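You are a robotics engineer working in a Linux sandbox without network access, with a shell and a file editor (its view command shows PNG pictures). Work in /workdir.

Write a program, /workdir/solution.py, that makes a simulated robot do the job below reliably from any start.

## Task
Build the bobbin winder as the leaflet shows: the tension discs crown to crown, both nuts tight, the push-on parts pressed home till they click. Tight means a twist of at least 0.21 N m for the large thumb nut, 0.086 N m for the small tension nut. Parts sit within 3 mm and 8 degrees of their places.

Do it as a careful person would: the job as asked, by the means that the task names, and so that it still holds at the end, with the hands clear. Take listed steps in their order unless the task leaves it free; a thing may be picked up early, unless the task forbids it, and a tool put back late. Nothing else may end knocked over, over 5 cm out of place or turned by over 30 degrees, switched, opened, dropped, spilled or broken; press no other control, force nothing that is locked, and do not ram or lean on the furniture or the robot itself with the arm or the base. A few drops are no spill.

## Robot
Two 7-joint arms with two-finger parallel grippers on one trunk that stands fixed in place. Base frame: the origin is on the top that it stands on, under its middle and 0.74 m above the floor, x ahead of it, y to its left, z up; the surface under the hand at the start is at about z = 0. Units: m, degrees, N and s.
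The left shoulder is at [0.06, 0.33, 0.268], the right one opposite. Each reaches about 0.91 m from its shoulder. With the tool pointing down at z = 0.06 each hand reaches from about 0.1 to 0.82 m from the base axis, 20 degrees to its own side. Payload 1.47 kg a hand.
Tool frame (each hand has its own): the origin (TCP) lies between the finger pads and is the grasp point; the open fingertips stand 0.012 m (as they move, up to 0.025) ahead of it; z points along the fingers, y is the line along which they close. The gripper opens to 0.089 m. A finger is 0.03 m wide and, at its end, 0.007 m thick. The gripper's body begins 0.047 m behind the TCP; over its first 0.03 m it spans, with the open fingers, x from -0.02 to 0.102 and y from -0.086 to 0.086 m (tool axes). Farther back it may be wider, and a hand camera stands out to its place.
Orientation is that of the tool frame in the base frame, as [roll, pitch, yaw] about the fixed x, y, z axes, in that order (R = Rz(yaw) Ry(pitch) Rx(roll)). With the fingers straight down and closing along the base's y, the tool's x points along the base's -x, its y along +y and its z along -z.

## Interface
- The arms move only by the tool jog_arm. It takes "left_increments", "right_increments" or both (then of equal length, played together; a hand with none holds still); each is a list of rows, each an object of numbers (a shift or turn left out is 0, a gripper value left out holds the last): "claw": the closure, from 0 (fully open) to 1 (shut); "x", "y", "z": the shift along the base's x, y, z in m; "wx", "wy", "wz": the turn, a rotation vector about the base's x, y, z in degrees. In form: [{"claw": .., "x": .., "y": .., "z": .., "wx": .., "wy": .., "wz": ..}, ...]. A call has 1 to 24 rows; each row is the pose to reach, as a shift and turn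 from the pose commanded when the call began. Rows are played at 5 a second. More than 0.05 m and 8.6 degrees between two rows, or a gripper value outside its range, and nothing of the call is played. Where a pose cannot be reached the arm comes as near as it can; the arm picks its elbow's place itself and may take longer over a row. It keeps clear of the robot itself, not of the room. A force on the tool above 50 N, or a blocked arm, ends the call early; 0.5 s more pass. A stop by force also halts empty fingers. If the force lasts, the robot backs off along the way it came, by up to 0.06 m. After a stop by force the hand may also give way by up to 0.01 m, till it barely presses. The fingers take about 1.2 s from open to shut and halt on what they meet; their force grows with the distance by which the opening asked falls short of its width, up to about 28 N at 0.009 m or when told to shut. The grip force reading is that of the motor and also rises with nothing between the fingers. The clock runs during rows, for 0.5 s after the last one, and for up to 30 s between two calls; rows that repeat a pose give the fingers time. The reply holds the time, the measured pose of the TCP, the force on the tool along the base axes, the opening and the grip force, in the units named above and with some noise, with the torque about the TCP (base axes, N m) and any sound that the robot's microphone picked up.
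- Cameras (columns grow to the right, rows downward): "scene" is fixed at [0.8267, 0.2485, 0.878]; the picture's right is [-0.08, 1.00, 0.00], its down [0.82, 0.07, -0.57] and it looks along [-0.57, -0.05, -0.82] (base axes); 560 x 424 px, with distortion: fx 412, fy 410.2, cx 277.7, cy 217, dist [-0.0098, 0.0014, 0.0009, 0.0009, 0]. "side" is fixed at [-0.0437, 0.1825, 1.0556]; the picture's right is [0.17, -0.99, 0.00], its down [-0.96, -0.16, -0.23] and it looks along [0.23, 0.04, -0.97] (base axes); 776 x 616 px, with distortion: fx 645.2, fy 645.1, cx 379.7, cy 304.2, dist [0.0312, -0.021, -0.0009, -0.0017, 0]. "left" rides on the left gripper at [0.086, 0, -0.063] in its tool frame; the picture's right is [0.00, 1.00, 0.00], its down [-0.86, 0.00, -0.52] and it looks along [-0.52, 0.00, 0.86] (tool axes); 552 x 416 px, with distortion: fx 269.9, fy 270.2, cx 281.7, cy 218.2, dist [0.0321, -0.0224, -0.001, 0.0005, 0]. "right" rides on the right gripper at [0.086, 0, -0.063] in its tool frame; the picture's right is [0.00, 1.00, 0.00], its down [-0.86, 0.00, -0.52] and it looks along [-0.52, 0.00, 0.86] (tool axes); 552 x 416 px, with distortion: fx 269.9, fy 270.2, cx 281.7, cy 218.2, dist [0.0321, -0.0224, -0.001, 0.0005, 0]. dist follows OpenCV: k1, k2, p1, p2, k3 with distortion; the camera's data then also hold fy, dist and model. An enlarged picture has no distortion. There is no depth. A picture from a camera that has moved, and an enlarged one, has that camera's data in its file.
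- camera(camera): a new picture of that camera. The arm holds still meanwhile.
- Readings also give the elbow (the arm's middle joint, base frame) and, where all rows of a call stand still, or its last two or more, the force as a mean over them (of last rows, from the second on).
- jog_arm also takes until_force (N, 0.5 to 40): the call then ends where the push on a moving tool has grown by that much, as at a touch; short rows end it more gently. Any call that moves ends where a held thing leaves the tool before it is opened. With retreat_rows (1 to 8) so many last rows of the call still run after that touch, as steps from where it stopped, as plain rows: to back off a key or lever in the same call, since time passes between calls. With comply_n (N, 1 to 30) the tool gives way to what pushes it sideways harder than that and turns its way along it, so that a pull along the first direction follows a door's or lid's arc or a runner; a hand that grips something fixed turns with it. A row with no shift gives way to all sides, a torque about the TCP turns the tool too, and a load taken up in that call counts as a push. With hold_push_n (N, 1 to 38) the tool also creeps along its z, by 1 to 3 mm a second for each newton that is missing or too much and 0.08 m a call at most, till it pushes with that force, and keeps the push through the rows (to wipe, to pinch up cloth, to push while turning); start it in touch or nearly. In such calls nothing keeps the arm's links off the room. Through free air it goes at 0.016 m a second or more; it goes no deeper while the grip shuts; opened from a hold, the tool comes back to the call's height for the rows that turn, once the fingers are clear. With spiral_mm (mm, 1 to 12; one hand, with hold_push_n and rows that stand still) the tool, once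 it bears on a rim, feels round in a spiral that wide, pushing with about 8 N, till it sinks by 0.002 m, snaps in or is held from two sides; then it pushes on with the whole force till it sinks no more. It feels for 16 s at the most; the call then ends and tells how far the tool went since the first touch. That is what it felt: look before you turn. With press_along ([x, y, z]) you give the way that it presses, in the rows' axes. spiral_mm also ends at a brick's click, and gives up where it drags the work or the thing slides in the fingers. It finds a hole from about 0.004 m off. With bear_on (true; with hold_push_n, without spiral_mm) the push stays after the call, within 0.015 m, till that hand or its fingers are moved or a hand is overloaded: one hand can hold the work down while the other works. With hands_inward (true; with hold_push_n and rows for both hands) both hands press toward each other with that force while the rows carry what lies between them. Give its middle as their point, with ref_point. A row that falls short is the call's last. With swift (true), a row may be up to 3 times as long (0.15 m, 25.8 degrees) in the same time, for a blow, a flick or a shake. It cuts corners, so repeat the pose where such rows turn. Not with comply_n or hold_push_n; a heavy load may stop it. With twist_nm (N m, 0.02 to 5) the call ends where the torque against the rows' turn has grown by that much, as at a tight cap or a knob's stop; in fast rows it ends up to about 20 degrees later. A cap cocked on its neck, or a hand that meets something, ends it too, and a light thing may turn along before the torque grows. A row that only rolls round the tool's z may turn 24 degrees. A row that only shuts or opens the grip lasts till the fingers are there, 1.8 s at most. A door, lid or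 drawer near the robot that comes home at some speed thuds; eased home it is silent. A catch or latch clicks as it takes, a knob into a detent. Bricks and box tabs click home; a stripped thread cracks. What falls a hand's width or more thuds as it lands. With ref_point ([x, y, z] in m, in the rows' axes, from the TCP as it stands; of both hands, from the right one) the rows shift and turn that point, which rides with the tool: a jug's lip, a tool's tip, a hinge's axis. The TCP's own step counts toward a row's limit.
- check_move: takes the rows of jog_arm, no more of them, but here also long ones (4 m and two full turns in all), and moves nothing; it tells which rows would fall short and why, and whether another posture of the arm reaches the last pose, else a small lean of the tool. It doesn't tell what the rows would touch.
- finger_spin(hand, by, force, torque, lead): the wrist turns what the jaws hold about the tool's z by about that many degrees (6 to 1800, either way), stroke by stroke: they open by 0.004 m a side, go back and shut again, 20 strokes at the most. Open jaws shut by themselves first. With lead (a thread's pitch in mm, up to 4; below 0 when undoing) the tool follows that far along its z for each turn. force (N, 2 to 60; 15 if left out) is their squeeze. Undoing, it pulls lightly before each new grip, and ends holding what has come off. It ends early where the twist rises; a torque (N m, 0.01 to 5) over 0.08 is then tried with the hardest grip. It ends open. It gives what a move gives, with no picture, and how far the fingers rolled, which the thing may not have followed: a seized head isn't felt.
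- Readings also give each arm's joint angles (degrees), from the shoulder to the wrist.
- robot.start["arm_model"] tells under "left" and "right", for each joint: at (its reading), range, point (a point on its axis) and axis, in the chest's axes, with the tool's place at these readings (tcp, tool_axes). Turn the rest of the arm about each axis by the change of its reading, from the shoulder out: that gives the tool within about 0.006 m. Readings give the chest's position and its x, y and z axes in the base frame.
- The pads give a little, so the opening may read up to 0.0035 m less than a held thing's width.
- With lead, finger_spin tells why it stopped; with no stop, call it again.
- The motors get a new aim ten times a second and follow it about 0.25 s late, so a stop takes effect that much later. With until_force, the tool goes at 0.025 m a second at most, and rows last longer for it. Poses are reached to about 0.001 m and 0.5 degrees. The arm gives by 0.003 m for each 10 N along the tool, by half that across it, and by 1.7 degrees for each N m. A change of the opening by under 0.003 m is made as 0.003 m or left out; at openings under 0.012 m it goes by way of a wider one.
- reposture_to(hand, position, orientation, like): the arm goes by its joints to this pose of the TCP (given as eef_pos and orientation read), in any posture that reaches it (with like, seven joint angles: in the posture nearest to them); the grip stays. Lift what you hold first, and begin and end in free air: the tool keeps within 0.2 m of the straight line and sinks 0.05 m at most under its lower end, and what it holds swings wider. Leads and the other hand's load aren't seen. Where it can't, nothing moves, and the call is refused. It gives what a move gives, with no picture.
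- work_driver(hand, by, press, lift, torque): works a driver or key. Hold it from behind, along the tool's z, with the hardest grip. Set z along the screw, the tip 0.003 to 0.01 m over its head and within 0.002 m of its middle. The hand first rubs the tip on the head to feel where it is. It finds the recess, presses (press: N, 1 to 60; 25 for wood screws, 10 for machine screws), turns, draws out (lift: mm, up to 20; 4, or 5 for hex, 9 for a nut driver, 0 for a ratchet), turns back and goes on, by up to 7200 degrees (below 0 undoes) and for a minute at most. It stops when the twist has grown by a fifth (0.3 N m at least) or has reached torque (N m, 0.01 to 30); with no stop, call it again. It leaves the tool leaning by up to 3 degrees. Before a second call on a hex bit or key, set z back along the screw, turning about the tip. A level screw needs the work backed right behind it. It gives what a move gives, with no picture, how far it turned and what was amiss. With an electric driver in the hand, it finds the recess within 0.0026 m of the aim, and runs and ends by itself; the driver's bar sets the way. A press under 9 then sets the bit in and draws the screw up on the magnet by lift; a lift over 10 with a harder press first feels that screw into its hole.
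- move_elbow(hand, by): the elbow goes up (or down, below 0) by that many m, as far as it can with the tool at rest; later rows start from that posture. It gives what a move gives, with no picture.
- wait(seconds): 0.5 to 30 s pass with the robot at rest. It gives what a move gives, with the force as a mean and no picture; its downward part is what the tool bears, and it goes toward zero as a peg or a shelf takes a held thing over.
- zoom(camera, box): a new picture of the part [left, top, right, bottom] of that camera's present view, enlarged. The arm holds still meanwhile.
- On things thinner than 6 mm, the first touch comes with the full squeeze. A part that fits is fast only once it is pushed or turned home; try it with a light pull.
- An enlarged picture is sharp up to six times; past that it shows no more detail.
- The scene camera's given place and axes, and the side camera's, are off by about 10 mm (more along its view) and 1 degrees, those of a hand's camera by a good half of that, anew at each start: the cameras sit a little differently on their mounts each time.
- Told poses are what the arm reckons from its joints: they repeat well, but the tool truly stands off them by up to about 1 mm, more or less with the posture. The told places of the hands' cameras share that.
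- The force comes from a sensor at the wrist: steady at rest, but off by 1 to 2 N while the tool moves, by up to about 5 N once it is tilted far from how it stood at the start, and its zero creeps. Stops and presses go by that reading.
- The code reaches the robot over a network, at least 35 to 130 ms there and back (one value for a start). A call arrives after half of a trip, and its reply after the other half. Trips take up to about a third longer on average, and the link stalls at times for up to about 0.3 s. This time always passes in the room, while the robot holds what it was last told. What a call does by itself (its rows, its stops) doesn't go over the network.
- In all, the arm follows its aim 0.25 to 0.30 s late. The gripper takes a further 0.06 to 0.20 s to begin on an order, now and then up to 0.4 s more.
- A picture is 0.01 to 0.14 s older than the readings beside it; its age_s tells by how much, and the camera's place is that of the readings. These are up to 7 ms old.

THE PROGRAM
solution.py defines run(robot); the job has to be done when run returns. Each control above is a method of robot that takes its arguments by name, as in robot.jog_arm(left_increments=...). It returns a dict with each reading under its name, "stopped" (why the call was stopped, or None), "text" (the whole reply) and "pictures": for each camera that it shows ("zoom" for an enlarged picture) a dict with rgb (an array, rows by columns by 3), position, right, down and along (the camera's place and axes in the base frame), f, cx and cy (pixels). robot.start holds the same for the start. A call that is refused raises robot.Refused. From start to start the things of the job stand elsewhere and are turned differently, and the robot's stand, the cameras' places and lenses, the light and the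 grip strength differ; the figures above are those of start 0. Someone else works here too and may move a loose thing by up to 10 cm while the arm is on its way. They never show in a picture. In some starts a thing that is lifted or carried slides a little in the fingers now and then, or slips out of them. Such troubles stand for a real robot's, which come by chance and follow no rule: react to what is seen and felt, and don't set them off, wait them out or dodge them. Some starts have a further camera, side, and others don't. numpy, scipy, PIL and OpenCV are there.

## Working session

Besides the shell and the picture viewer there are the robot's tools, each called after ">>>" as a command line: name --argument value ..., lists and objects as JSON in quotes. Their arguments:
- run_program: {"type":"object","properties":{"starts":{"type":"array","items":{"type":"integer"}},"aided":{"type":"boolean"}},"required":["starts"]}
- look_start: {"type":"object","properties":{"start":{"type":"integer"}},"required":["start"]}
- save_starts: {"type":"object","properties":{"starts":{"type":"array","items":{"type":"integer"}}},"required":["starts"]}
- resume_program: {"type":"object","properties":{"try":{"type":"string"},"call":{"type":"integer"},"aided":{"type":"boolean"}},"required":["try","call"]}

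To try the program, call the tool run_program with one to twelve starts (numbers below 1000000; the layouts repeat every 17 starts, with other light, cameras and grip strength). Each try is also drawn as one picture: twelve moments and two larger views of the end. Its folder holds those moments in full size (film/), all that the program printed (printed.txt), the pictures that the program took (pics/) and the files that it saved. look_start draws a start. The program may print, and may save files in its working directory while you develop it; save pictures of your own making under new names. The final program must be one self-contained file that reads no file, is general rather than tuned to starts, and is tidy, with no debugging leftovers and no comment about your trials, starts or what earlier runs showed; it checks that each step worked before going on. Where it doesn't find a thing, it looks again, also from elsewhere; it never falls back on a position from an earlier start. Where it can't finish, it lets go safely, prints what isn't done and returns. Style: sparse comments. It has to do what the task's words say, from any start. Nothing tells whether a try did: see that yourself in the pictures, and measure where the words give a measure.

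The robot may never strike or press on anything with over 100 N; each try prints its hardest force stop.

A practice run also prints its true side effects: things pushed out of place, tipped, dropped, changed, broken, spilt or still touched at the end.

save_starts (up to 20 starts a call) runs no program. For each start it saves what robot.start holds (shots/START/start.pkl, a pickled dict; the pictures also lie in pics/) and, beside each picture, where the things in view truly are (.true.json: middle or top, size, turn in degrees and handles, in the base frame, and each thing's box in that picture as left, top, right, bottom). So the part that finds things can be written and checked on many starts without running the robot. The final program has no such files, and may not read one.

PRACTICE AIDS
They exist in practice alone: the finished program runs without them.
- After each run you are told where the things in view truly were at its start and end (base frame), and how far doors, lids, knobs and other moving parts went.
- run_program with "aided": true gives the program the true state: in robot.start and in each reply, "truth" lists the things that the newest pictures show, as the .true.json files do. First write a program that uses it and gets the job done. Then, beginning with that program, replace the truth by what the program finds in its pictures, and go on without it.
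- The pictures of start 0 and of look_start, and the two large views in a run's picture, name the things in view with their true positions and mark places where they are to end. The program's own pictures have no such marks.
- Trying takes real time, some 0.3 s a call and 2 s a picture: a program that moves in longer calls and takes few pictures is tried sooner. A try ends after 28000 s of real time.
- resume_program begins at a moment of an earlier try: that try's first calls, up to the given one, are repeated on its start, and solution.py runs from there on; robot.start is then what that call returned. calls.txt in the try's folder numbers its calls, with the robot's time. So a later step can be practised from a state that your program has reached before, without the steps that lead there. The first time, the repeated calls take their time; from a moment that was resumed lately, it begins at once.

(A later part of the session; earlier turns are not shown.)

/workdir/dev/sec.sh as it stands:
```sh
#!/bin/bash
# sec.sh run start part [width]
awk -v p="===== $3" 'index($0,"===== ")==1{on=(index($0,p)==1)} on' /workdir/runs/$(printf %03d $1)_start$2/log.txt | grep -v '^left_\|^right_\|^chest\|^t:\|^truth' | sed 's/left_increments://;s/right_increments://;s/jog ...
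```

```bash
cd /workdir; dev/sec.sh 39 48 "spool pin" 190 | sed 's/np.float64//g' | grep -v "wait\|view" | cut -c1-170
```

```text
===== spool pin 1525.5 228.896358063
 [1534.7] jog 2r:claw=0.80 -> [294.7 99.1 102.6] w17.6 F [ 0.5 0.2 -0.5] | 
 [1535.9] reposture_to hand:left like:[78, -12, 4, 159, -69, 71, 145] -> [294.5 99.6 157.4] w17.6 F [ 0.5 0.2 -0.8] dq 0.0 | 
 [1537.6] reposture_to hand:left like:[73, -5, 0, 136, -24, 56, 116] -> [237.7 -27. 157.2] w17.6 F [ 0.5 0.4 -0.7] dq 3.0 | 
 [1538.5] reposture_to hand:left like:[73, -3, 0, 137, -25, 53, 118] -> [236.9 -26.4 136.4] w17.6 F [ 0.3 0.4 -0.8] dq 2.0 | 
 seen [247. -21. 35.] [('spool pin', 123, (0.78), 0, [247.4, -21.3, 35.1])]
PICK spool pin left cost 3.8 lean 20 off [ 0.31 -0.35 -0. ] [0. 0. 0.] grip [-6.05 0. 50.35]
 [1540.7] jog 1r:x=0.31 y=-0.35 z=-9.90 wx=0.00 wy=0.00 -> [236.8 -27.2 126.5] w17.6 F [ 0.5 0.2 -0.5] | 
 [1545.0] jog 18r:z=-70.10 until_force:4 -> [237.1 -27.3 56.2] w17.6 F [ 0.2 0.1 -0.7] | 
 [1546.2] jog 3r:z=-3.00 until_force:3 -> [237.3 -26.9 53.7] w17.6 F [ 0.4 0.2 -0.5] | 
 [1548.0] jog 3r:claw=1.00 -> [237.3 -27. 53.7] w6.4 F [ 0.2 0.2 -0.5] | 
GRIP spool pin rest [ 0.05 0.1 -0.02 0.03 -0.17 0.27] 0.67
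 truth-est (tool axes) spool pin [ 0.56 -0.21 0.23] 0 0
 [1550.3] jog 2r:z=6.00 -> [237.1 -26.8 59.6] w6.4 F [ 0.5 0.2 -1.1] | 
 [1551.3] jog 2r:z=77.00 -> [237.3 -26.2 136.4] w6.4 F [ 0.1 0.6 -1.6] | 
 [1552.8] reposture_to hand:left like:[64, -14, 0, 152, -25, 51, 125] -> [253.8 76.2 117.5] w6.4 F [ 0.3 -0.1 -0.8] dq 0.0 | 
 likely [ 0.01 -0.12 -0.13 0.03 -0.12 0.45] 0.75 free [ 0.22 -0.1 -0.59 0.09 -0.37 0.27] 0.74
GRIP spool pin [ 0.01 -0.12 -0.13 0.03 -0.12 0.45] 0.75
 truth-est (tool axes) spool pin [-0.12 -0.53 0.09] 0 0
HOME spool pin [ 0.76 -0.33] 0.77 26
 [1556.2] jog 2r:x=1.25 y=-0.39 z=-50.11 wx=-0.05 wy=-0.22 -> [255.2 74.6 67.6] w6.4 F [ 0.4 0.1 -1.3] | 
 ease h 14.08 off [0.2 0.65] F [0. 0. 0.] drift [0. 0.] rot [ 0.1 -0.06 -0.09] w 6.4 
 [1557.2] jog 2r:x=-0.16 y=0.30 z=-2.00 -> [255.2 75.3 65.7] w6.4 F [ 0.4 -0.1 -1. ] | 
 ease h 12.18 off [-0.3 0.07] F [ 0. -0.2 0.3] drift [-0.16 0.3 ] rot [ 0.17 0. -0.06] w 6.4 
 [1558.2] jog 2r:x=-0.14 y=-0.05 z=-2.00 wx=0.01 wy=0.00 wz=0.00 -> [255.3 75.1 63.2] w6.4 F [ 0.5 0.2 -1. ] | 
 ease h 9.68 off [-0.23 0.28] F [0.1 0.1 0.3] drift [-0.29 0.2 ] rot [ 0.17 0. -0.06] w 6.4 
 [1559.2] jog 2r:x=-0.17 y=0.03 z=-2.00 -> [254.3 75.4 62.3] w6.4 F [-2. -0.8 0.1] | 
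 ease h 8.74 off [ 0.44 -0.62] F [-2.4 -0.9 1.4] drift [-0.46 0.23] rot [ 0.03 0.15 -0.16] w 6.4 
 [1560.3] jog 2r:x=0.05 y=0.02 z=-2.00 wx=0.03 wy=0.02 wz=0.00 -> [254.3 75.3 61. ] w6.4 F [-1. 0.4 2.3] | 
 ease h 7.48 off [ 0.34 -0.56] F [-1.4 0.3 3.6] drift [-0.37 0.06] rot [ 0.17 0. -0.06] w 6.4 
 [1561.3] jog 2r:x=0.08 y=0.35 z=-2.00 wx=0.05 wy=0.03 wz=0.01 -> [254.4 75. 60.1] w6.4 F [-3.5 1.2 5.5] | 
 ease h 6.56 off [ 0.56 -0.46] F [-3.9 1.1 6.8] drift [-0.22 0.01] rot [0.24 0.2 0.01] w 6.4 
 [1562.3] jog 2r:x=-0.22 y=0.74 z=-2.00 wx=0.08 wy=0.05 wz=0.01 -> [254.3 75.1 59.8] w6.4 F [-4.2 1.4 9.9] | 
 ease h 6.28 off [ 0.48 -0.51] F [-4.6 1.3 11.2] drift [-0.33 0.18] rot [ 0.24 0.07 -0.02] w 6.4 stuck
 [1563.3] jog 2r:x=-0.05 y=1.15 z=-1.49 wx=0.21 wy=0.10 wz=3.03 -> [254.5 74.8 59.6] w6.4 F [-1.4 0.3 12.8] | 
 ease h 6.08 off [ 0.54 -0.53] F [-1.8 0.2 14.1] drift [-0.53 0.32] rot [ 0.03 -0.12 2.97] w 6.4 stuck
 [1564.4] jog 2r:x=-0.77 y=1.45 z=-1.48 wx=0.05 wy=0.08 wz=-5.99 -> [254. 75.5 58.5] w6.4 F [-2.2 0.1 13.7] | 
 ease h 4.98 off [ 0.44 -0.29] F [-2.6 0. 15. ] drift [-0.37 0.35] rot [ 0.1 -0.06 -2.69] w 6.4 
 [1565.4] jog 2r:x=0.45 y=-0.91 z=-1.98 wx=-0.06 wy=-0.06 wz=2.99 -> [254.1 74.8 58. ] w6.4 F [-4.1 0.9 17.6] | 
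 ease h 4.54 off [ 0.57 -0.48] F [-4.5 0.8 18.9] drift [-0.42 0.4 ] rot [ 0.51 -0.09 -0.18] w 6.4 stuck
 [1566.4] jog 2r:x=-0.83 y=1.95 z=-1.48 wx=0.17 wy=0.13 wz=-2.97 -> [253.9 75.3 57.7] w6.4 F [-2.2 1.6 20.5] | 
 ease h 4.18 off [ 0.65 -0.36] F [-2.6 1.5 21.8] drift [-0.59 0.53] rot [ 0.24 0.06 -2.82] w 6.4 stuck
 [1567.4] jog 2r:x=0.78 y=-0.10 z=-1.48 wx=0.11 wy=-0.02 wz=6.01 -> [254.7 74.8 57.5] w6.4 F [-3.2 -0.4 21.6] | 
 ease h 3.98 off [ 0.41 -0.68] F [-3.6 -0.5 22.9] drift [-0.55 0.81] rot [0.3 0.14 2.81] w 6.4 stuck
 [1568.5] jog 2r:x=-0.92 y=0.94 z=-1.46 wx=-0.01 wy=0.08 wz=-6.00 -> [253.8 75.9 53.6] w6.4 F [-1.1 -2.4 14.5] | heard: snap
 ease h 0.06 off [ 0.38 -0.82] F [-1.5 -2.5 15.8] drift [-0.6 0.65] rot [ 0.17 0.14 -3.02] w 6.4 
 [1569.7] jog 3r:x=1.31 y=-5.22 z=7.42 wx=-0.64 wy=-0.40 wz=2.90 -> [254.1 75.6 53.6] w6.4 F [ 0.6 -0.3 -0.4] | 
EASED spool pin h 0.06 way 8 lift 0.0 snaps 1
 [1570.9] jog 2r:claw=0.84 -> [254.1 75.6 53.5] w14.0 F [ 0.3 0.2 -0.6] | 
 [1572.0] jog 2r:z=64.05 -> [254.2 75.9 117.8] w14.0 F [ 0.4 0.4 -0.7] | 
 common shift [ 0.01 -0.13 0.16]
CHECK spool pin [-0.02 -0.01 0.16 -0.09 0. 0. ] 0.86
```

```bash
cd /workdir; dev/sec.sh 39 48 "stopper" 190 | sed 's/np.float64//g' | grep -v "wait\|view\|seen" | awk '/NUDGE/{c=7} /HOME/{c=16} c>0{print; c--}' | cut -c1-180; grep -n "view.*" runs/039_start48/log.txt | tail -6
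```

```text
NUDGE stopper [238.43 52.85 49.75] [ 28.28 -28.28 0. ] lean 0 cost 10.2
 [1748.8] jog 2r:z=-60.00 -> [238.3 53. 57.7] w0.0 F [ 0.5 0.5 -0.9] | 
 [1750.6] jog 6r:z=-8.00 until_force:3 -> [238.6 52.9 49.8] w0.0 F [ 0.5 0.4 -0.6] | 
 [1753.4] jog 11r: hold_push_n:5 press_along:[0, 0, -1] -> [239.5 50.8 48.4] w0.0 F [0.9 0. 4.9] | 
 [1756.8] jog 14r:x=28.28 y=-28.28 hold_push_n:5 press_along:[0, 0, -1] -> [265.6 24.9 36. ] w0.0 F [-4.5 2.9 6.7] | 
 [1758.1] jog 3r:z=12.00 -> [266.8 24.8 46.2] w0.0 F [ 0.6 0.4 -1. ] | 
 [1759.2] jog 2r:z=69.75 -> [267. 24.7 116.6] w0.0 F [ 0.4 0.5 -0.8] | 
NUDGE stopper [237.16 52.55 49.75] [-34.64 20. 0. ] lean 0 cost 12.5
 [1776.2] jog 2r:z=-60.00 -> [237.1 52.6 58.2] w0.0 F [ 0.5 0.4 -0.6] | 
 [1778.0] jog 6r:z=-8.00 until_force:3 -> [236.9 52.6 50.2] w0.0 F [ 0.6 0.5 -0.8] | 
 [1780.9] jog 11r: hold_push_n:5 press_along:[0, 0, -1] -> [237.3 52.1 39.1] w0.0 F [-0.8 2.4 5.3] | 
 [1784.3] jog 14r:x=-34.64 y=20.00 hold_push_n:5 press_along:[0, 0, -1] -> [204.7 70.3 36.2] w0.0 F [ 3.8 -0.5 4.7] | 
 [1785.5] jog 3r:z=12.00 -> [201.8 72.8 45.1] w0.0 F [ 0.3 0.5 -1.2] | 
 [1786.6] jog 2r:z=72.65 -> [202. 73.2 117.5] w0.0 F [ 0.5 0.6 -1.5] | 
HOME stopper [-1.67 5.94] 0.81 24
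 [2162.8] jog 1r:x=-1.82 y=6.57 z=-22.87 wx=-4.01 wy=-0.78 wz=-0.01 -> [239.6 96.2 102.4] w28.0 F [-1.4 1.7 10.8] | 
 ease h 20.80 off [-0.45 -0.1 ] F [0. 0. 0.] drift [0. 0.] rot [-0.15 -0.52 -0.2 ] w 28.0 
 [2163.9] jog 2r:x=-0.09 y=-0.33 z=-1.99 -> [239.9 96.1 102.3] w28.0 F [-2.5 1.5 13.8] | 
 ease h 20.70 off [-0.56 0.2 ] F [-1.1 -0.2 3. ] drift [-0.12 -0.19] rot [-0.27 -0.51 -0.28] w 28.0 stuck
 [2165.0] jog 2r:x=-0.59 y=-1.05 z=-1.51 wx=-0.16 wy=0.15 wz=0.00 -> [239. 95. 102.1] w28.0 F [-2.3 0.6 16.3] | 
 ease h 20.38 off [0.87 0.33] F [-0.9 -1.1 5.5] drift [-0.52 -0.34] rot [-0.61 -0.28 -0.3 ] w 28.0 stuck
 [2166.0] jog 2r:x=-0.22 y=-1.24 z=-1.53 wx=-0.10 wy=0.28 wz=2.99 -> [238.9 94.6 101.9] w28.0 F [-2.6 0.2 20.4] | 
 ease h 20.36 off [ 0.28 -0.02] F [-1.2 -1.5 9.6] drift [-0.44 -0.05] rot [-0.9 -0.58 2.56] w 28.0 stuck
 [2167.2] jog 3r:x=0.39 y=2.84 z=8.88 wx=0.26 wy=-0.42 wz=-3.00 -> [239. 95.3 102.8] w28.0 F [-0.6 2.9 0.8] | 
EASED stopper h 20.36 way 10.5 lift 0.0 snaps 0
PRINT MISHAP 2167.2 the stopper would not go on
 [2168.1] jog 1r:z=19.02 -> [239.2 95.1 120.8] w28.0 F [-1.2 3.9 -2. ] | 
 [2169.6] reposture_to hand:right like:[91, 19, 3, 118, -61, 86, -44] -> [239. 94.3 175.1] w28.0 F [-1.1 3.7 -1.7] dq 1.0 | 
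 REFUSED reposture_to {'hand': 'right', 'position': '[0.267, 0.068, 0.176]', 'orientation': '[179.925, 60.18, -74.103]', 'like': '[44.418, -7.005, 0.057, 148.678, 91.221, 49.71, 45
 [2172.0] reposture_to hand:right like:[68, 6, 2, 133, 15, 68, 1] -> [124.3 -8.4 94.4] w28.0 F [-1.1 -1.5 -0.3] dq 0.0 | 
HOME stopper [-6.56 -4.86] 0.47 24
 [2179.7] jog 1r:x=-8.27 y=-3.57 z=-22.84 wx=2.72 wy=-4.63 wz=0.31 -> [259.1 64.1 99.9] w28.0 F [-0.8 -0.7 0.7] | 
 ease h 16.45 off [-0.01 0.45] F [0. 0. 0.] drift [0. 0.] rot [-0.16 -0.33 -0.25] w 28.0 
 [2180.7] jog 2r:x=0.02 y=0.13 z=-1.99 -> [258.9 64.2 97.4] w28.0 F [-0.5 -0.8 0.6] | 
 ease h 13.98 off [0.24 0.04] F [ 0.3 -0.1 -0.1] drift [-0.16 0.16] rot [-0.2 -0.24 -0.17] w 28.0 
 [2181.8] jog 2r:x=0.29 y=0.06 z=-1.97 -> [259.3 64.3 96.6] w28.0 F [-0.8 -0.8 0.3] | 
 ease h 13.15 off [-0.07 0.19] F [ 0. -0.1 -0.4] drift [-0.06 0.24] rot [-0.2 -0.24 -0.17] w 28.0 
 [2182.8] jog 2r:x=0.09 z=-1.98 -> [259. 64.2 94.2] w28.0 F [-0.5 -0.5 0.7] | 
 ease h 10.79 off [ 0.34 -0.13] F [0.3 0.2 0. ] drift [-0.15 0.27] rot [-0.2 -0.24 -0.17] w 28.0 
 [2183.8] jog 2r:x=0.39 y=0.07 z=-1.97 -> [259.7 64.4 91.8] w28.0 F [-0.1 -0.9 0.1] | 
 ease h 8.29 off [-0.18 0.07] F [ 0.7 -0.2 -0.6] drift [0.05 0.37] rot [-0.29 -0.29 -0.27] w 28.0 
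 [2184.9] jog 2r:x=0.18 y=-0.09 z=-1.99 -> [259.8 64.4 89.9] w28.0 F [-0.1 -0.6 0.6] | 
 ease h 6.43 off [-0.12 -0.03] F [ 0.7 0.1 -0.1] drift [0.05 0.31] rot [-0.2 -0.24 -0.17] w 28.0 
 [2186.0] jog 2r:x=0.24 y=-0.07 z=-1.99 -> [260.1 64.4 87.9] w28.0 F [-0.1 -1. 0.7] | 
 ease h 4.41 off [-0.22 0.03] F [ 0.7 -0.3 0. ] drift [0.1 0.26] rot [-0.2 -0.24 -0.17] w 28.0 
 [2187.1] jog 2r:x=0.18 y=-0.13 z=-2.00 -> [260.1 64.4 86.6] w28.0 F [-0.4 -0.8 2.9] | 
2199:  view 424 right at [263.  84. 122.] 50.0
2202:  view 425 right at [263.  84.  84.] 34
2222:  view 426 right at [261.  89. 123.] 50.0
2225:  view 427 right at [261.  89.  84.] 34
2254:  view 428 right at [255.  85.  84.] 52.800000000000004
2262:  view 429 right at [328. 166.  42.] 260
```

```bash
cd /workdir; ls; wc -l src/*.py; cat build.sh
```

```text
build.sh
dev
kin0.py
lib0.py
pics
runs
sheet.py
shots
solution.py
src
src_v1
start0
v
    90 src/00_head.py
   344 src/10_vision.py
   460 src/20_arm.py
   130 src/30_kit.py
   184 src/40_find.py
   309 src/45_parts.py
   324 src/50_pick.py
   397 src/60_job.py
  2238 total
#!/bin/bash
# build.sh [extra dev files...]; with extras the #L lines become code, without they are stripped (final build)
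cd /workdir
if [ $# -gt 0 ]; then cat src/[0-9]*.py "$@" | sed 's/#L //' > solution.py; else cat src/[0-9]*.py | grep -v '#L ' > solution.py; fi
python3 -m py_compile solution.py && wc -l solution.py; rm -rf __pycache__
```

```bash
cd /workdir; cat src/45_parts.py
```

```text
Guess = namedtuple('Guess', 'score share pose')
LYING = ('knob', 'guide post', 'spring')
SURE = 30


def best(guesses):
    return max(guesses.values(), key=lambda guess: guess.score)


def where(guesses):
    name = max(guesses, key=lambda name: guesses[name].score)
    return middle_of(name, guesses[name].pose)


def middle_of(name, pose):
    return apply(pose, PARTS[name].solid.middle)


def size_of(name):
    return max(2 * PARTS[name].solid.radius, PARTS[name].solid.height)


def swung(name, pose, x):
    """A part's pose, moved by x[:3] and turned about its middle by x[3:]."""
    middle = PARTS[name].solid.middle
    return shifted(pose @ frame(middle), x) @ frame(-middle)


def standing(solid, tilt, spot):
    """Poses of a body tilted like this, with its middle over a spot and its lowest point on the bench."""
    pose = frame(turn=tilt * Y) @ frame(-solid.middle)
    pose = raised(pose, -apply(pose, solid.outline @ [X, Z])[:, 2].min())
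    return [frame(spot, yaw * Z) @ pose for yaw in YAWS[::3][:None if tilt > 1 else 1]]


def tipping(solid):
    """The tilt below which a body no longer falls back onto its head."""
    tilts = range(round(tilt_of(solid.stances[-2])), 180)
    return max(tilts, key=lambda tilt: apply(standing(solid, tilt, Z)[0], solid.middle)[2])


def crowned(view, pose):
    """From -1, for a disc's flat face with its even shade, to 1 for the highlights of a crown."""
    angles = np.radians(np.arange(0, 360, 10))
    rings = np.multiply.outer([6, 8.5, 11], np.c_[np.cos(angles), np.sin(angles), 0 * angles]) + 3 * Z
    light = np.log(view.sample(view.project(apply(pose, rings))) + 10)
    unrest = np.median(norm(light - np.roll(light, 3, 1))) * np.median(norm(light[0] - light[2]))
    return np.clip(np.log(unrest / 0.085 + 1e-6), -1, 1)


def find_on_crank(view, wheel, solid, lifts=(0,)):
    """How clearly a body shows at the crank's place on the wheel, and the wheel's pose that puts the crank there."""
    def turned(x):
        return wheel @ frame(turn=x[0] * Z) @ frame(x[1] * X)

    def body(x):
        return solid, crank_of(turned(x)) @ frame(x[2] * Z)

    others = [(WHEEL, wheel)]
    rough = sorted(((angle, 0, lift) for angle in np.arange(-180, 180, 1.5) for lift in lifts),
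                   key=lambda x: -np.prod(view.support(*body(x), others, 0.9)))
    fine = [fit(lambda x: [(view, *body(x))], x, [2, 0.7, 0.3 * len(lifts)], [1.5, 1, 0.6], others) for x in rough[:6]]
    x = max(fine, key=lambda x: view.support(*body(x), others, 0.35)[0])
    #L log('   crank', solid is KNOB, x, view.support(*body(x), others, 0.35))
    share, length = view.support(*body(x), others, 0.35)
    return (share - 0.35) * length, turned(x)


class Store(Bench):
    """Keeps track of the loose parts."""

    def __init__(self, robot):
        super().__init__(robot)
        self.sightings, self.loose, self.built, self.origins = [], {}, {}, {}

    def pose_of(self, name):
        return self.plate @ self.built[name] if name in self.built else self.loose.get(name, (None,))[-1]

    def sure_of(self, name):
        return name in self.loose and self.loose[name].score > SURE

    def known(self):
        return [name for name in PARTS if name in self.built or self.sure_of(name)]

    def unbuilt(self):
        return [name for name in PARTS if name not in self.built and all(hand.held != name for hand in self.hands)]

    def support_under(self, point):
        """What a thing at this place rests on, and how high that is."""
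        if 'wheel' in self.known() and 17 < norm((point - place_of(self.pose_of('wheel')))[:2]) < WHEEL.radius:
            return 'wheel', self.pose_of('wheel')[2, 3] + CRANK_FOOT
        for name, slab, pose in (('plate', PLATE, self.plate), ('board', BOARD, self.board)):
            if pose is not None and (abs(apply(inverse(pose), point)) < slab.half)[:2].all():
                return name, TOP
        return 'bench', 0

    def spots(self, view):
        """Places on the bench at which the picture shows something."""
        spots = []
        for pixel in round_spots(view, 7 * view.scale_at(view.on_level(view.size / 2, 0))):
            levels = [self.support_under(view.on_level(pixel, z + 8))[1] for z in (27, 11, 0)]
            spots.append(view.on_level(pixel, 8 + next(level for level, z in zip(levels, (25, 8, 0)) if level >= z)))
        spots = np.reshape(spots, (-1, 3))
        return spots[self.in_view(view, spots) & self.on_bench(spots)]

    def stances(self, name, spot, any_stance):
        """Poses in which a part may rest near this spot, and how far it may be off them."""
        solid, (support, level) = PARTS[name].solid, self.support_under(spot)
        on_board, poses = support == 'board', []
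        may_be_upset = any_stance and name not in REVERSIBLE and ('disc' not in name or name in self.last_seen)
        for pose in solid.stances:
            if pose[2, 2] > 0.99 or (pose[2, 2] < -0.99 and may_be_upset):
                poses.append(pose)
            elif abs(pose[2, 2]) < 0.99 and (any_stance or name in LYING):
                poses += [frame(turn=yaw * Z) @ pose for yaw in range(0, 360, 12 if solid.height > 30 else 20)]
        if on_board and name == 'spool pin':
            poses.append(frame(-12 * Z))
        loose = on_board or any_stance
        if loose and solid.height < solid.radius:
            poses += [pose for tilt in ((8, 16, 26) if name == 'wheel' else [22]) for pose in standing(solid, tilt, -Z)]
        sigma = [3, 3, 3, 6, 6, 10] if loose else [3, 3, 0.4, 1, 1, 10]
        return [raised(pose, level + 4 * on_board) for pose in poses], sigma

    def appraise(self, view, name, pose, sigma):
        """Fits a part to the picture and tells how well it explains what is seen."""
        solid = PARTS[name].solid
        pose = view.slide(solid, pose, 4)[1]
        x = fit(lambda x: [(view, solid, swung(name, pose, x))], np.zeros(6), sigma, [2, 1.2, 0.7, 0.4])
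        pose = swung(name, pose, x)
        share, length = view.support(solid, pose)
        if length < 40:
            return Guess(0, 0, pose)
        tint = tint_match(name, view.colours_in(solid, pose), norm(view.eye - place_of(pose)))
        score = (length * (share - 0.3) - ((x / sigma)[2:5] ** 2).sum()) * (0.2 + 0.8 * tint)
        if name in ('lower disc', 'upper disc', 'washer'):
            upset = name != 'washer' and pose[2, 2] < 0
            sense = 1 if (name == 'lower disc') != upset else -1
            score *= min(1, 1 + 0.5 * sense * crowned(view, pose)) * (1 - 0.15 * upset)
        return Guess(score, share * tint, pose)

    def recognise(self, view, spot, names, fallen=()):
        """What the thing at this spot may be, as a guess for each name; the fallen ones may lie in any stance."""
        pixel, tries = view.project(spot), []
        patch = cv2.getRectSubPix(view.smooth, (int(36 * view.scale_at(spot)),) * 2, tuple(pixel))[::3, ::3]
        for name in names:
            solid = PARTS[name].solid
            if tint_match(name, patch, norm(view.eye - spot)) > 0.04:
                poses, sigma = self.stances(name, spot, name in fallen)
                middles, reach = [middle_of(name, pose) for pose in poses], min(26, 6 + size_of(name) / 2)
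                slid = sorted((view.slide(solid, moved(pose, view.on_level(pixel, middle[2]) - middle), reach)
                               for pose, middle in zip(poses, middles)), key=lambda entry: -entry[0])
                tries += [(score, name, pose, sigma) for score, pose in slid[:2 + (name in fallen)]]
        tries.sort(key=lambda entry: -entry[0])
        guesses = {}
        for score, name, pose, sigma in tries[:8 + 4 * bool(fallen)]:
            if score > max(8, 0.4 * tries[0][0]):
                guess = self.appraise(view, name, pose, sigma)
                if guess.share > 0.4 and guess.score > guesses.get(name, (12,))[0]:
                    guesses[name] = guess._replace(pose=self.put_down(view, name, guess.pose))
        #L log('   seen', spot.round(), [(n, round(g.score), round(g.share, 2), round(tilt_of(g.pose)), middle_of(n, g.pose).round(1).tolist()) for n, g in sorted(guesses.items(), key=lambda e: -e[1].score)[:3]])
        return guesses

    def put_down(self, view, name, pose):
        """A part's pose, put down on its support if the picture allows that."""
        solid, middle = PARTS[name].solid, middle_of(name, pose)
        stance = min(solid.stances, key=lambda stance: abs(tilt_of(stance) - tilt_of(pose)))
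        stance = frame(turn=heading(axis_of(pose)) * Z) @ (np.eye(4) if pose[2, 2] > 0.9 else stance)
        (support, level), rest = self.support_under(middle), middle_of(name, stance)
        levels = [level]
        if support == 'board' and abs(pose[2, 2]) > 0.9:
            levels = [TOP + PARTS[name].seat] if name == 'spool pin' else [level, PEG_SHOULDER]

        def fitted(height):
            start = moved(stance, view.on_level(view.project(middle), height + rest[2]) - rest)
            found = swung(name, start, fit(lambda x: [(view, solid, swung(name, start, x))], np.zeros(6),
                                           [1, 1, 0.02, 0.02, 0.02, 4], [1.2, 0.7, 0.4, 0.3]))
            no_peg = height == PEG_SHOULDER and distances(self.things['pegs'], np.r_[found[:2, 3], TOP + 5, 0]) > -3
            return view.support(solid, found, slack=0.15)[0] - 0.2 * no_peg, found

        resting = max(map(fitted, levels), key=lambda entry: entry[0])[1]
        askew = angle_between(axis_of(stance), axis_of(pose)) * (3 if name == 'wheel' else 1)
        off = max(askew / 7, abs(middle_of(name, resting) - middle)[2] / (3.5 * len(levels)))
        return resting if off < max(1, norm(view.eye - middle) / 130) else pose

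    def forget(self, point, radius):
        self.sightings = [guesses for guesses in self.sightings if norm(where(guesses) - point) > radius]
        self.sort_out()

    def forget_part(self, name):
        self.sightings = [guesses for guesses in self.sightings if guesses.get(name, ()) is not self.loose.get(name)]
        self.sort_out()

    def note(self, guesses):
        """Adds a sighting, unless a better one of the same thing is at hand."""
        if guesses and all(best(old).score < best(guesses).score for old in self.sightings
                           if norm(where(old) - where(guesses)) < 14):
            self.forget(where(guesses), 14)
            self.sightings.append(guesses)
            self.sort_out()

    def sort_out(self):
        """Gives each name to one of the things seen, so that the scores add up to the most."""
        names = self.unbuilt()
        scores = np.array([[guesses.get(name, (0,))[0] for name in names] for guesses in self.sightings])
        scores = scores.reshape(len(self.sightings), len(names))
        self.loose = {names[k]: self.sightings[i][names[k]] for i, k in zip(*linear_sum_assignment(scores, True))
                      if scores[i, k] > 0}
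        for name in PARTS:
            pose = self.pose_of(name)
            bodies = [] if pose is None else bodies_of(name, pose)
            self.things[name] = [block for body in bodies for block in blocks_of(*body)]

    def taken(self, points):
        """How near these points come to something that is known."""
        blocks = [block for name in (*self.known(), 'axle', 'pin', 'post') for block in self.things[name]]
        marks = apply(self.plate, [*SCREWS, (*SITES['guide hole'], 0), (*SITES['spool hole'], 0),
                                   *(PLATE.half * [[1, 1, 0], [1, -1, 0], [-1, 1, 0], [-1, -1, 0]])])
        return min(distances(blocks, np.c_[points, 0 * points[:, 0]]).min(), norm(marks[:, None] - points).min() - 4)

    def scan(self, point, any_stance, wanted=None, yaw_costs=0):
        """Looks at the bench round a point and closer at all that is new there; returns the picture.

        A wanted part is also looked for right next to the things that are known."""
        hand, view = self.look(self.ready_hands(), point, 340, 300, yaw_costs=yaw_costs)
        if view is None:
            return None
        if self.board is None or view.shows(place_of(self.board), -60):
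            self.find_board(view)
        for guesses in list(self.sightings):
            name = max(guesses, key=lambda name: guesses[name].score)
            if (self.in_view(view, where(guesses)[None])[0]
                    and view.support(PARTS[name].solid, guesses[name].pose, slack=2)[0] < 0.3):
                self.forget(where(guesses), 1)
        closer, fallen = None, [name for name in self.unbuilt() if any_stance and not self.sure_of(name)]
        for spot in self.spots(view) if 'wheel' in self.unbuilt() else ():
            if not self.sure_of('wheel'):
                self.note(self.recognise(view, spot, ['wheel'], fallen))
        for spot in self.spots(view):
            pixel = view.project(spot)
            new = self.taken(np.linspace(view.on_level(pixel, 0), view.on_level(pixel, 90), 40)) > 3
            if new or (wanted and not self.sure_of(wanted) and norm(spot - point) < 120):
                if closer is None or norm(closer.project(spot) - closer.size / 2) > 60 + 50 * (not new):
                    closer = self.zoom(hand, spot, 80)
                guesses = self.recognise(closer, spot, self.unbuilt() if new else [wanted], fallen)
                if new or (guesses and self.taken(where(guesses)[None]) > 1):
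                    self.note(guesses)
        return view

    def search(self, names, around, any_stance=False):
        """Looks over the bench, outward from a point, till these parts are found."""
        grid = np.mgrid[-480:481:20, -340:301:20, 8:9].reshape(3, -1).T
        unseen = apply(self.room, grid)
        unseen = unseen[self.on_bench(unseen)]
        for _ in range(16):
            if all(self.sure_of(name) for name in names) or not len(unseen):
                break
            worth = np.exp(-(norm(unseen - around) / 150) ** 1.5)
            apart = norm(unseen[:, None] - unseen)
            point = unseen[(np.exp(-(apart / 120) ** 2) @ worth).argmax()]
            view = self.scan(point, any_stance)
            seen = norm(unseen - point) < (70 if view is None else 30)
            unseen = unseen[~(seen if view is None else seen | self.in_view(view, unseen))]

    def find(self, name):
        """Looks for a part where it was last seen, from several sides, and then all over the bench."""
        around, crowding = self.last_seen.get(name, place_of(self.board if self.board is not None else self.plate)), 0
        around = np.r_[around[:2], 8]
        for count in range(4):
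            if count == 2:
                self.search([name], around, True)
            if self.sure_of(name):
                return
            view = self.scan(around, True, name if count else None, crowding)
            if view is not None:
                crowding = crowding + 5 * np.cos(np.radians(YAWS - heading(view.eye - around)) / 2) ** 4
        if name not in self.loose:
            raise Impasse(f'the {name} was not found')

    def survey(self):
        hand = retried(self.find_plate)
        retried(self.find_leaflet, hand)
        for each in (hand, self.other(hand)):
            retried(self.calibrate, each)
        if not self.ready_hands():
            raise Impasse('neither hand camera could be lined up with the base plate')
        self.set_plate(self.ready_hands()[0].plate)
        retried(self.scan, apply(self.plate, (PLATE.half[0] + 100, 0, 0)), False)
        retried(self.search, PARTS, place_of(self.plate))
        self.things['unseen'] = [box(frame(), (-900, -900, 0), (900, 900, 56))]

    def inspect(self, hand, name):
        """Measures a loose part from close by."""
        spot = middle_of(name, self.loose[name].pose)
        view = self.zoom(hand, spot, 22 + 1.1 * size_of(name))
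        fallen = name in self.last_seen or tilt_of(self.loose[name].pose) > 30
        guesses = self.recognise(view, spot, self.unbuilt(), [name] if fallen else [])
        self.forget_part(name)
        self.forget(spot, 14)
        self.note(guesses)
        if name not in guesses or self.loose.get(name) is not guesses[name] or guesses[name].score < 0.7 * SURE:
            self.last_seen[name] = spot
            raise Trouble(f'the {name} is not where it was')
        if name == 'wheel':
            pose = guesses[name].pose
            pose = frame(place_of(pose), turn_between(np.eye(4), find_on_crank(view, pose, CRANK_PIN)[1]))
            guesses[name] = guesses[name]._replace(pose=pose)
            self.sort_out()
```

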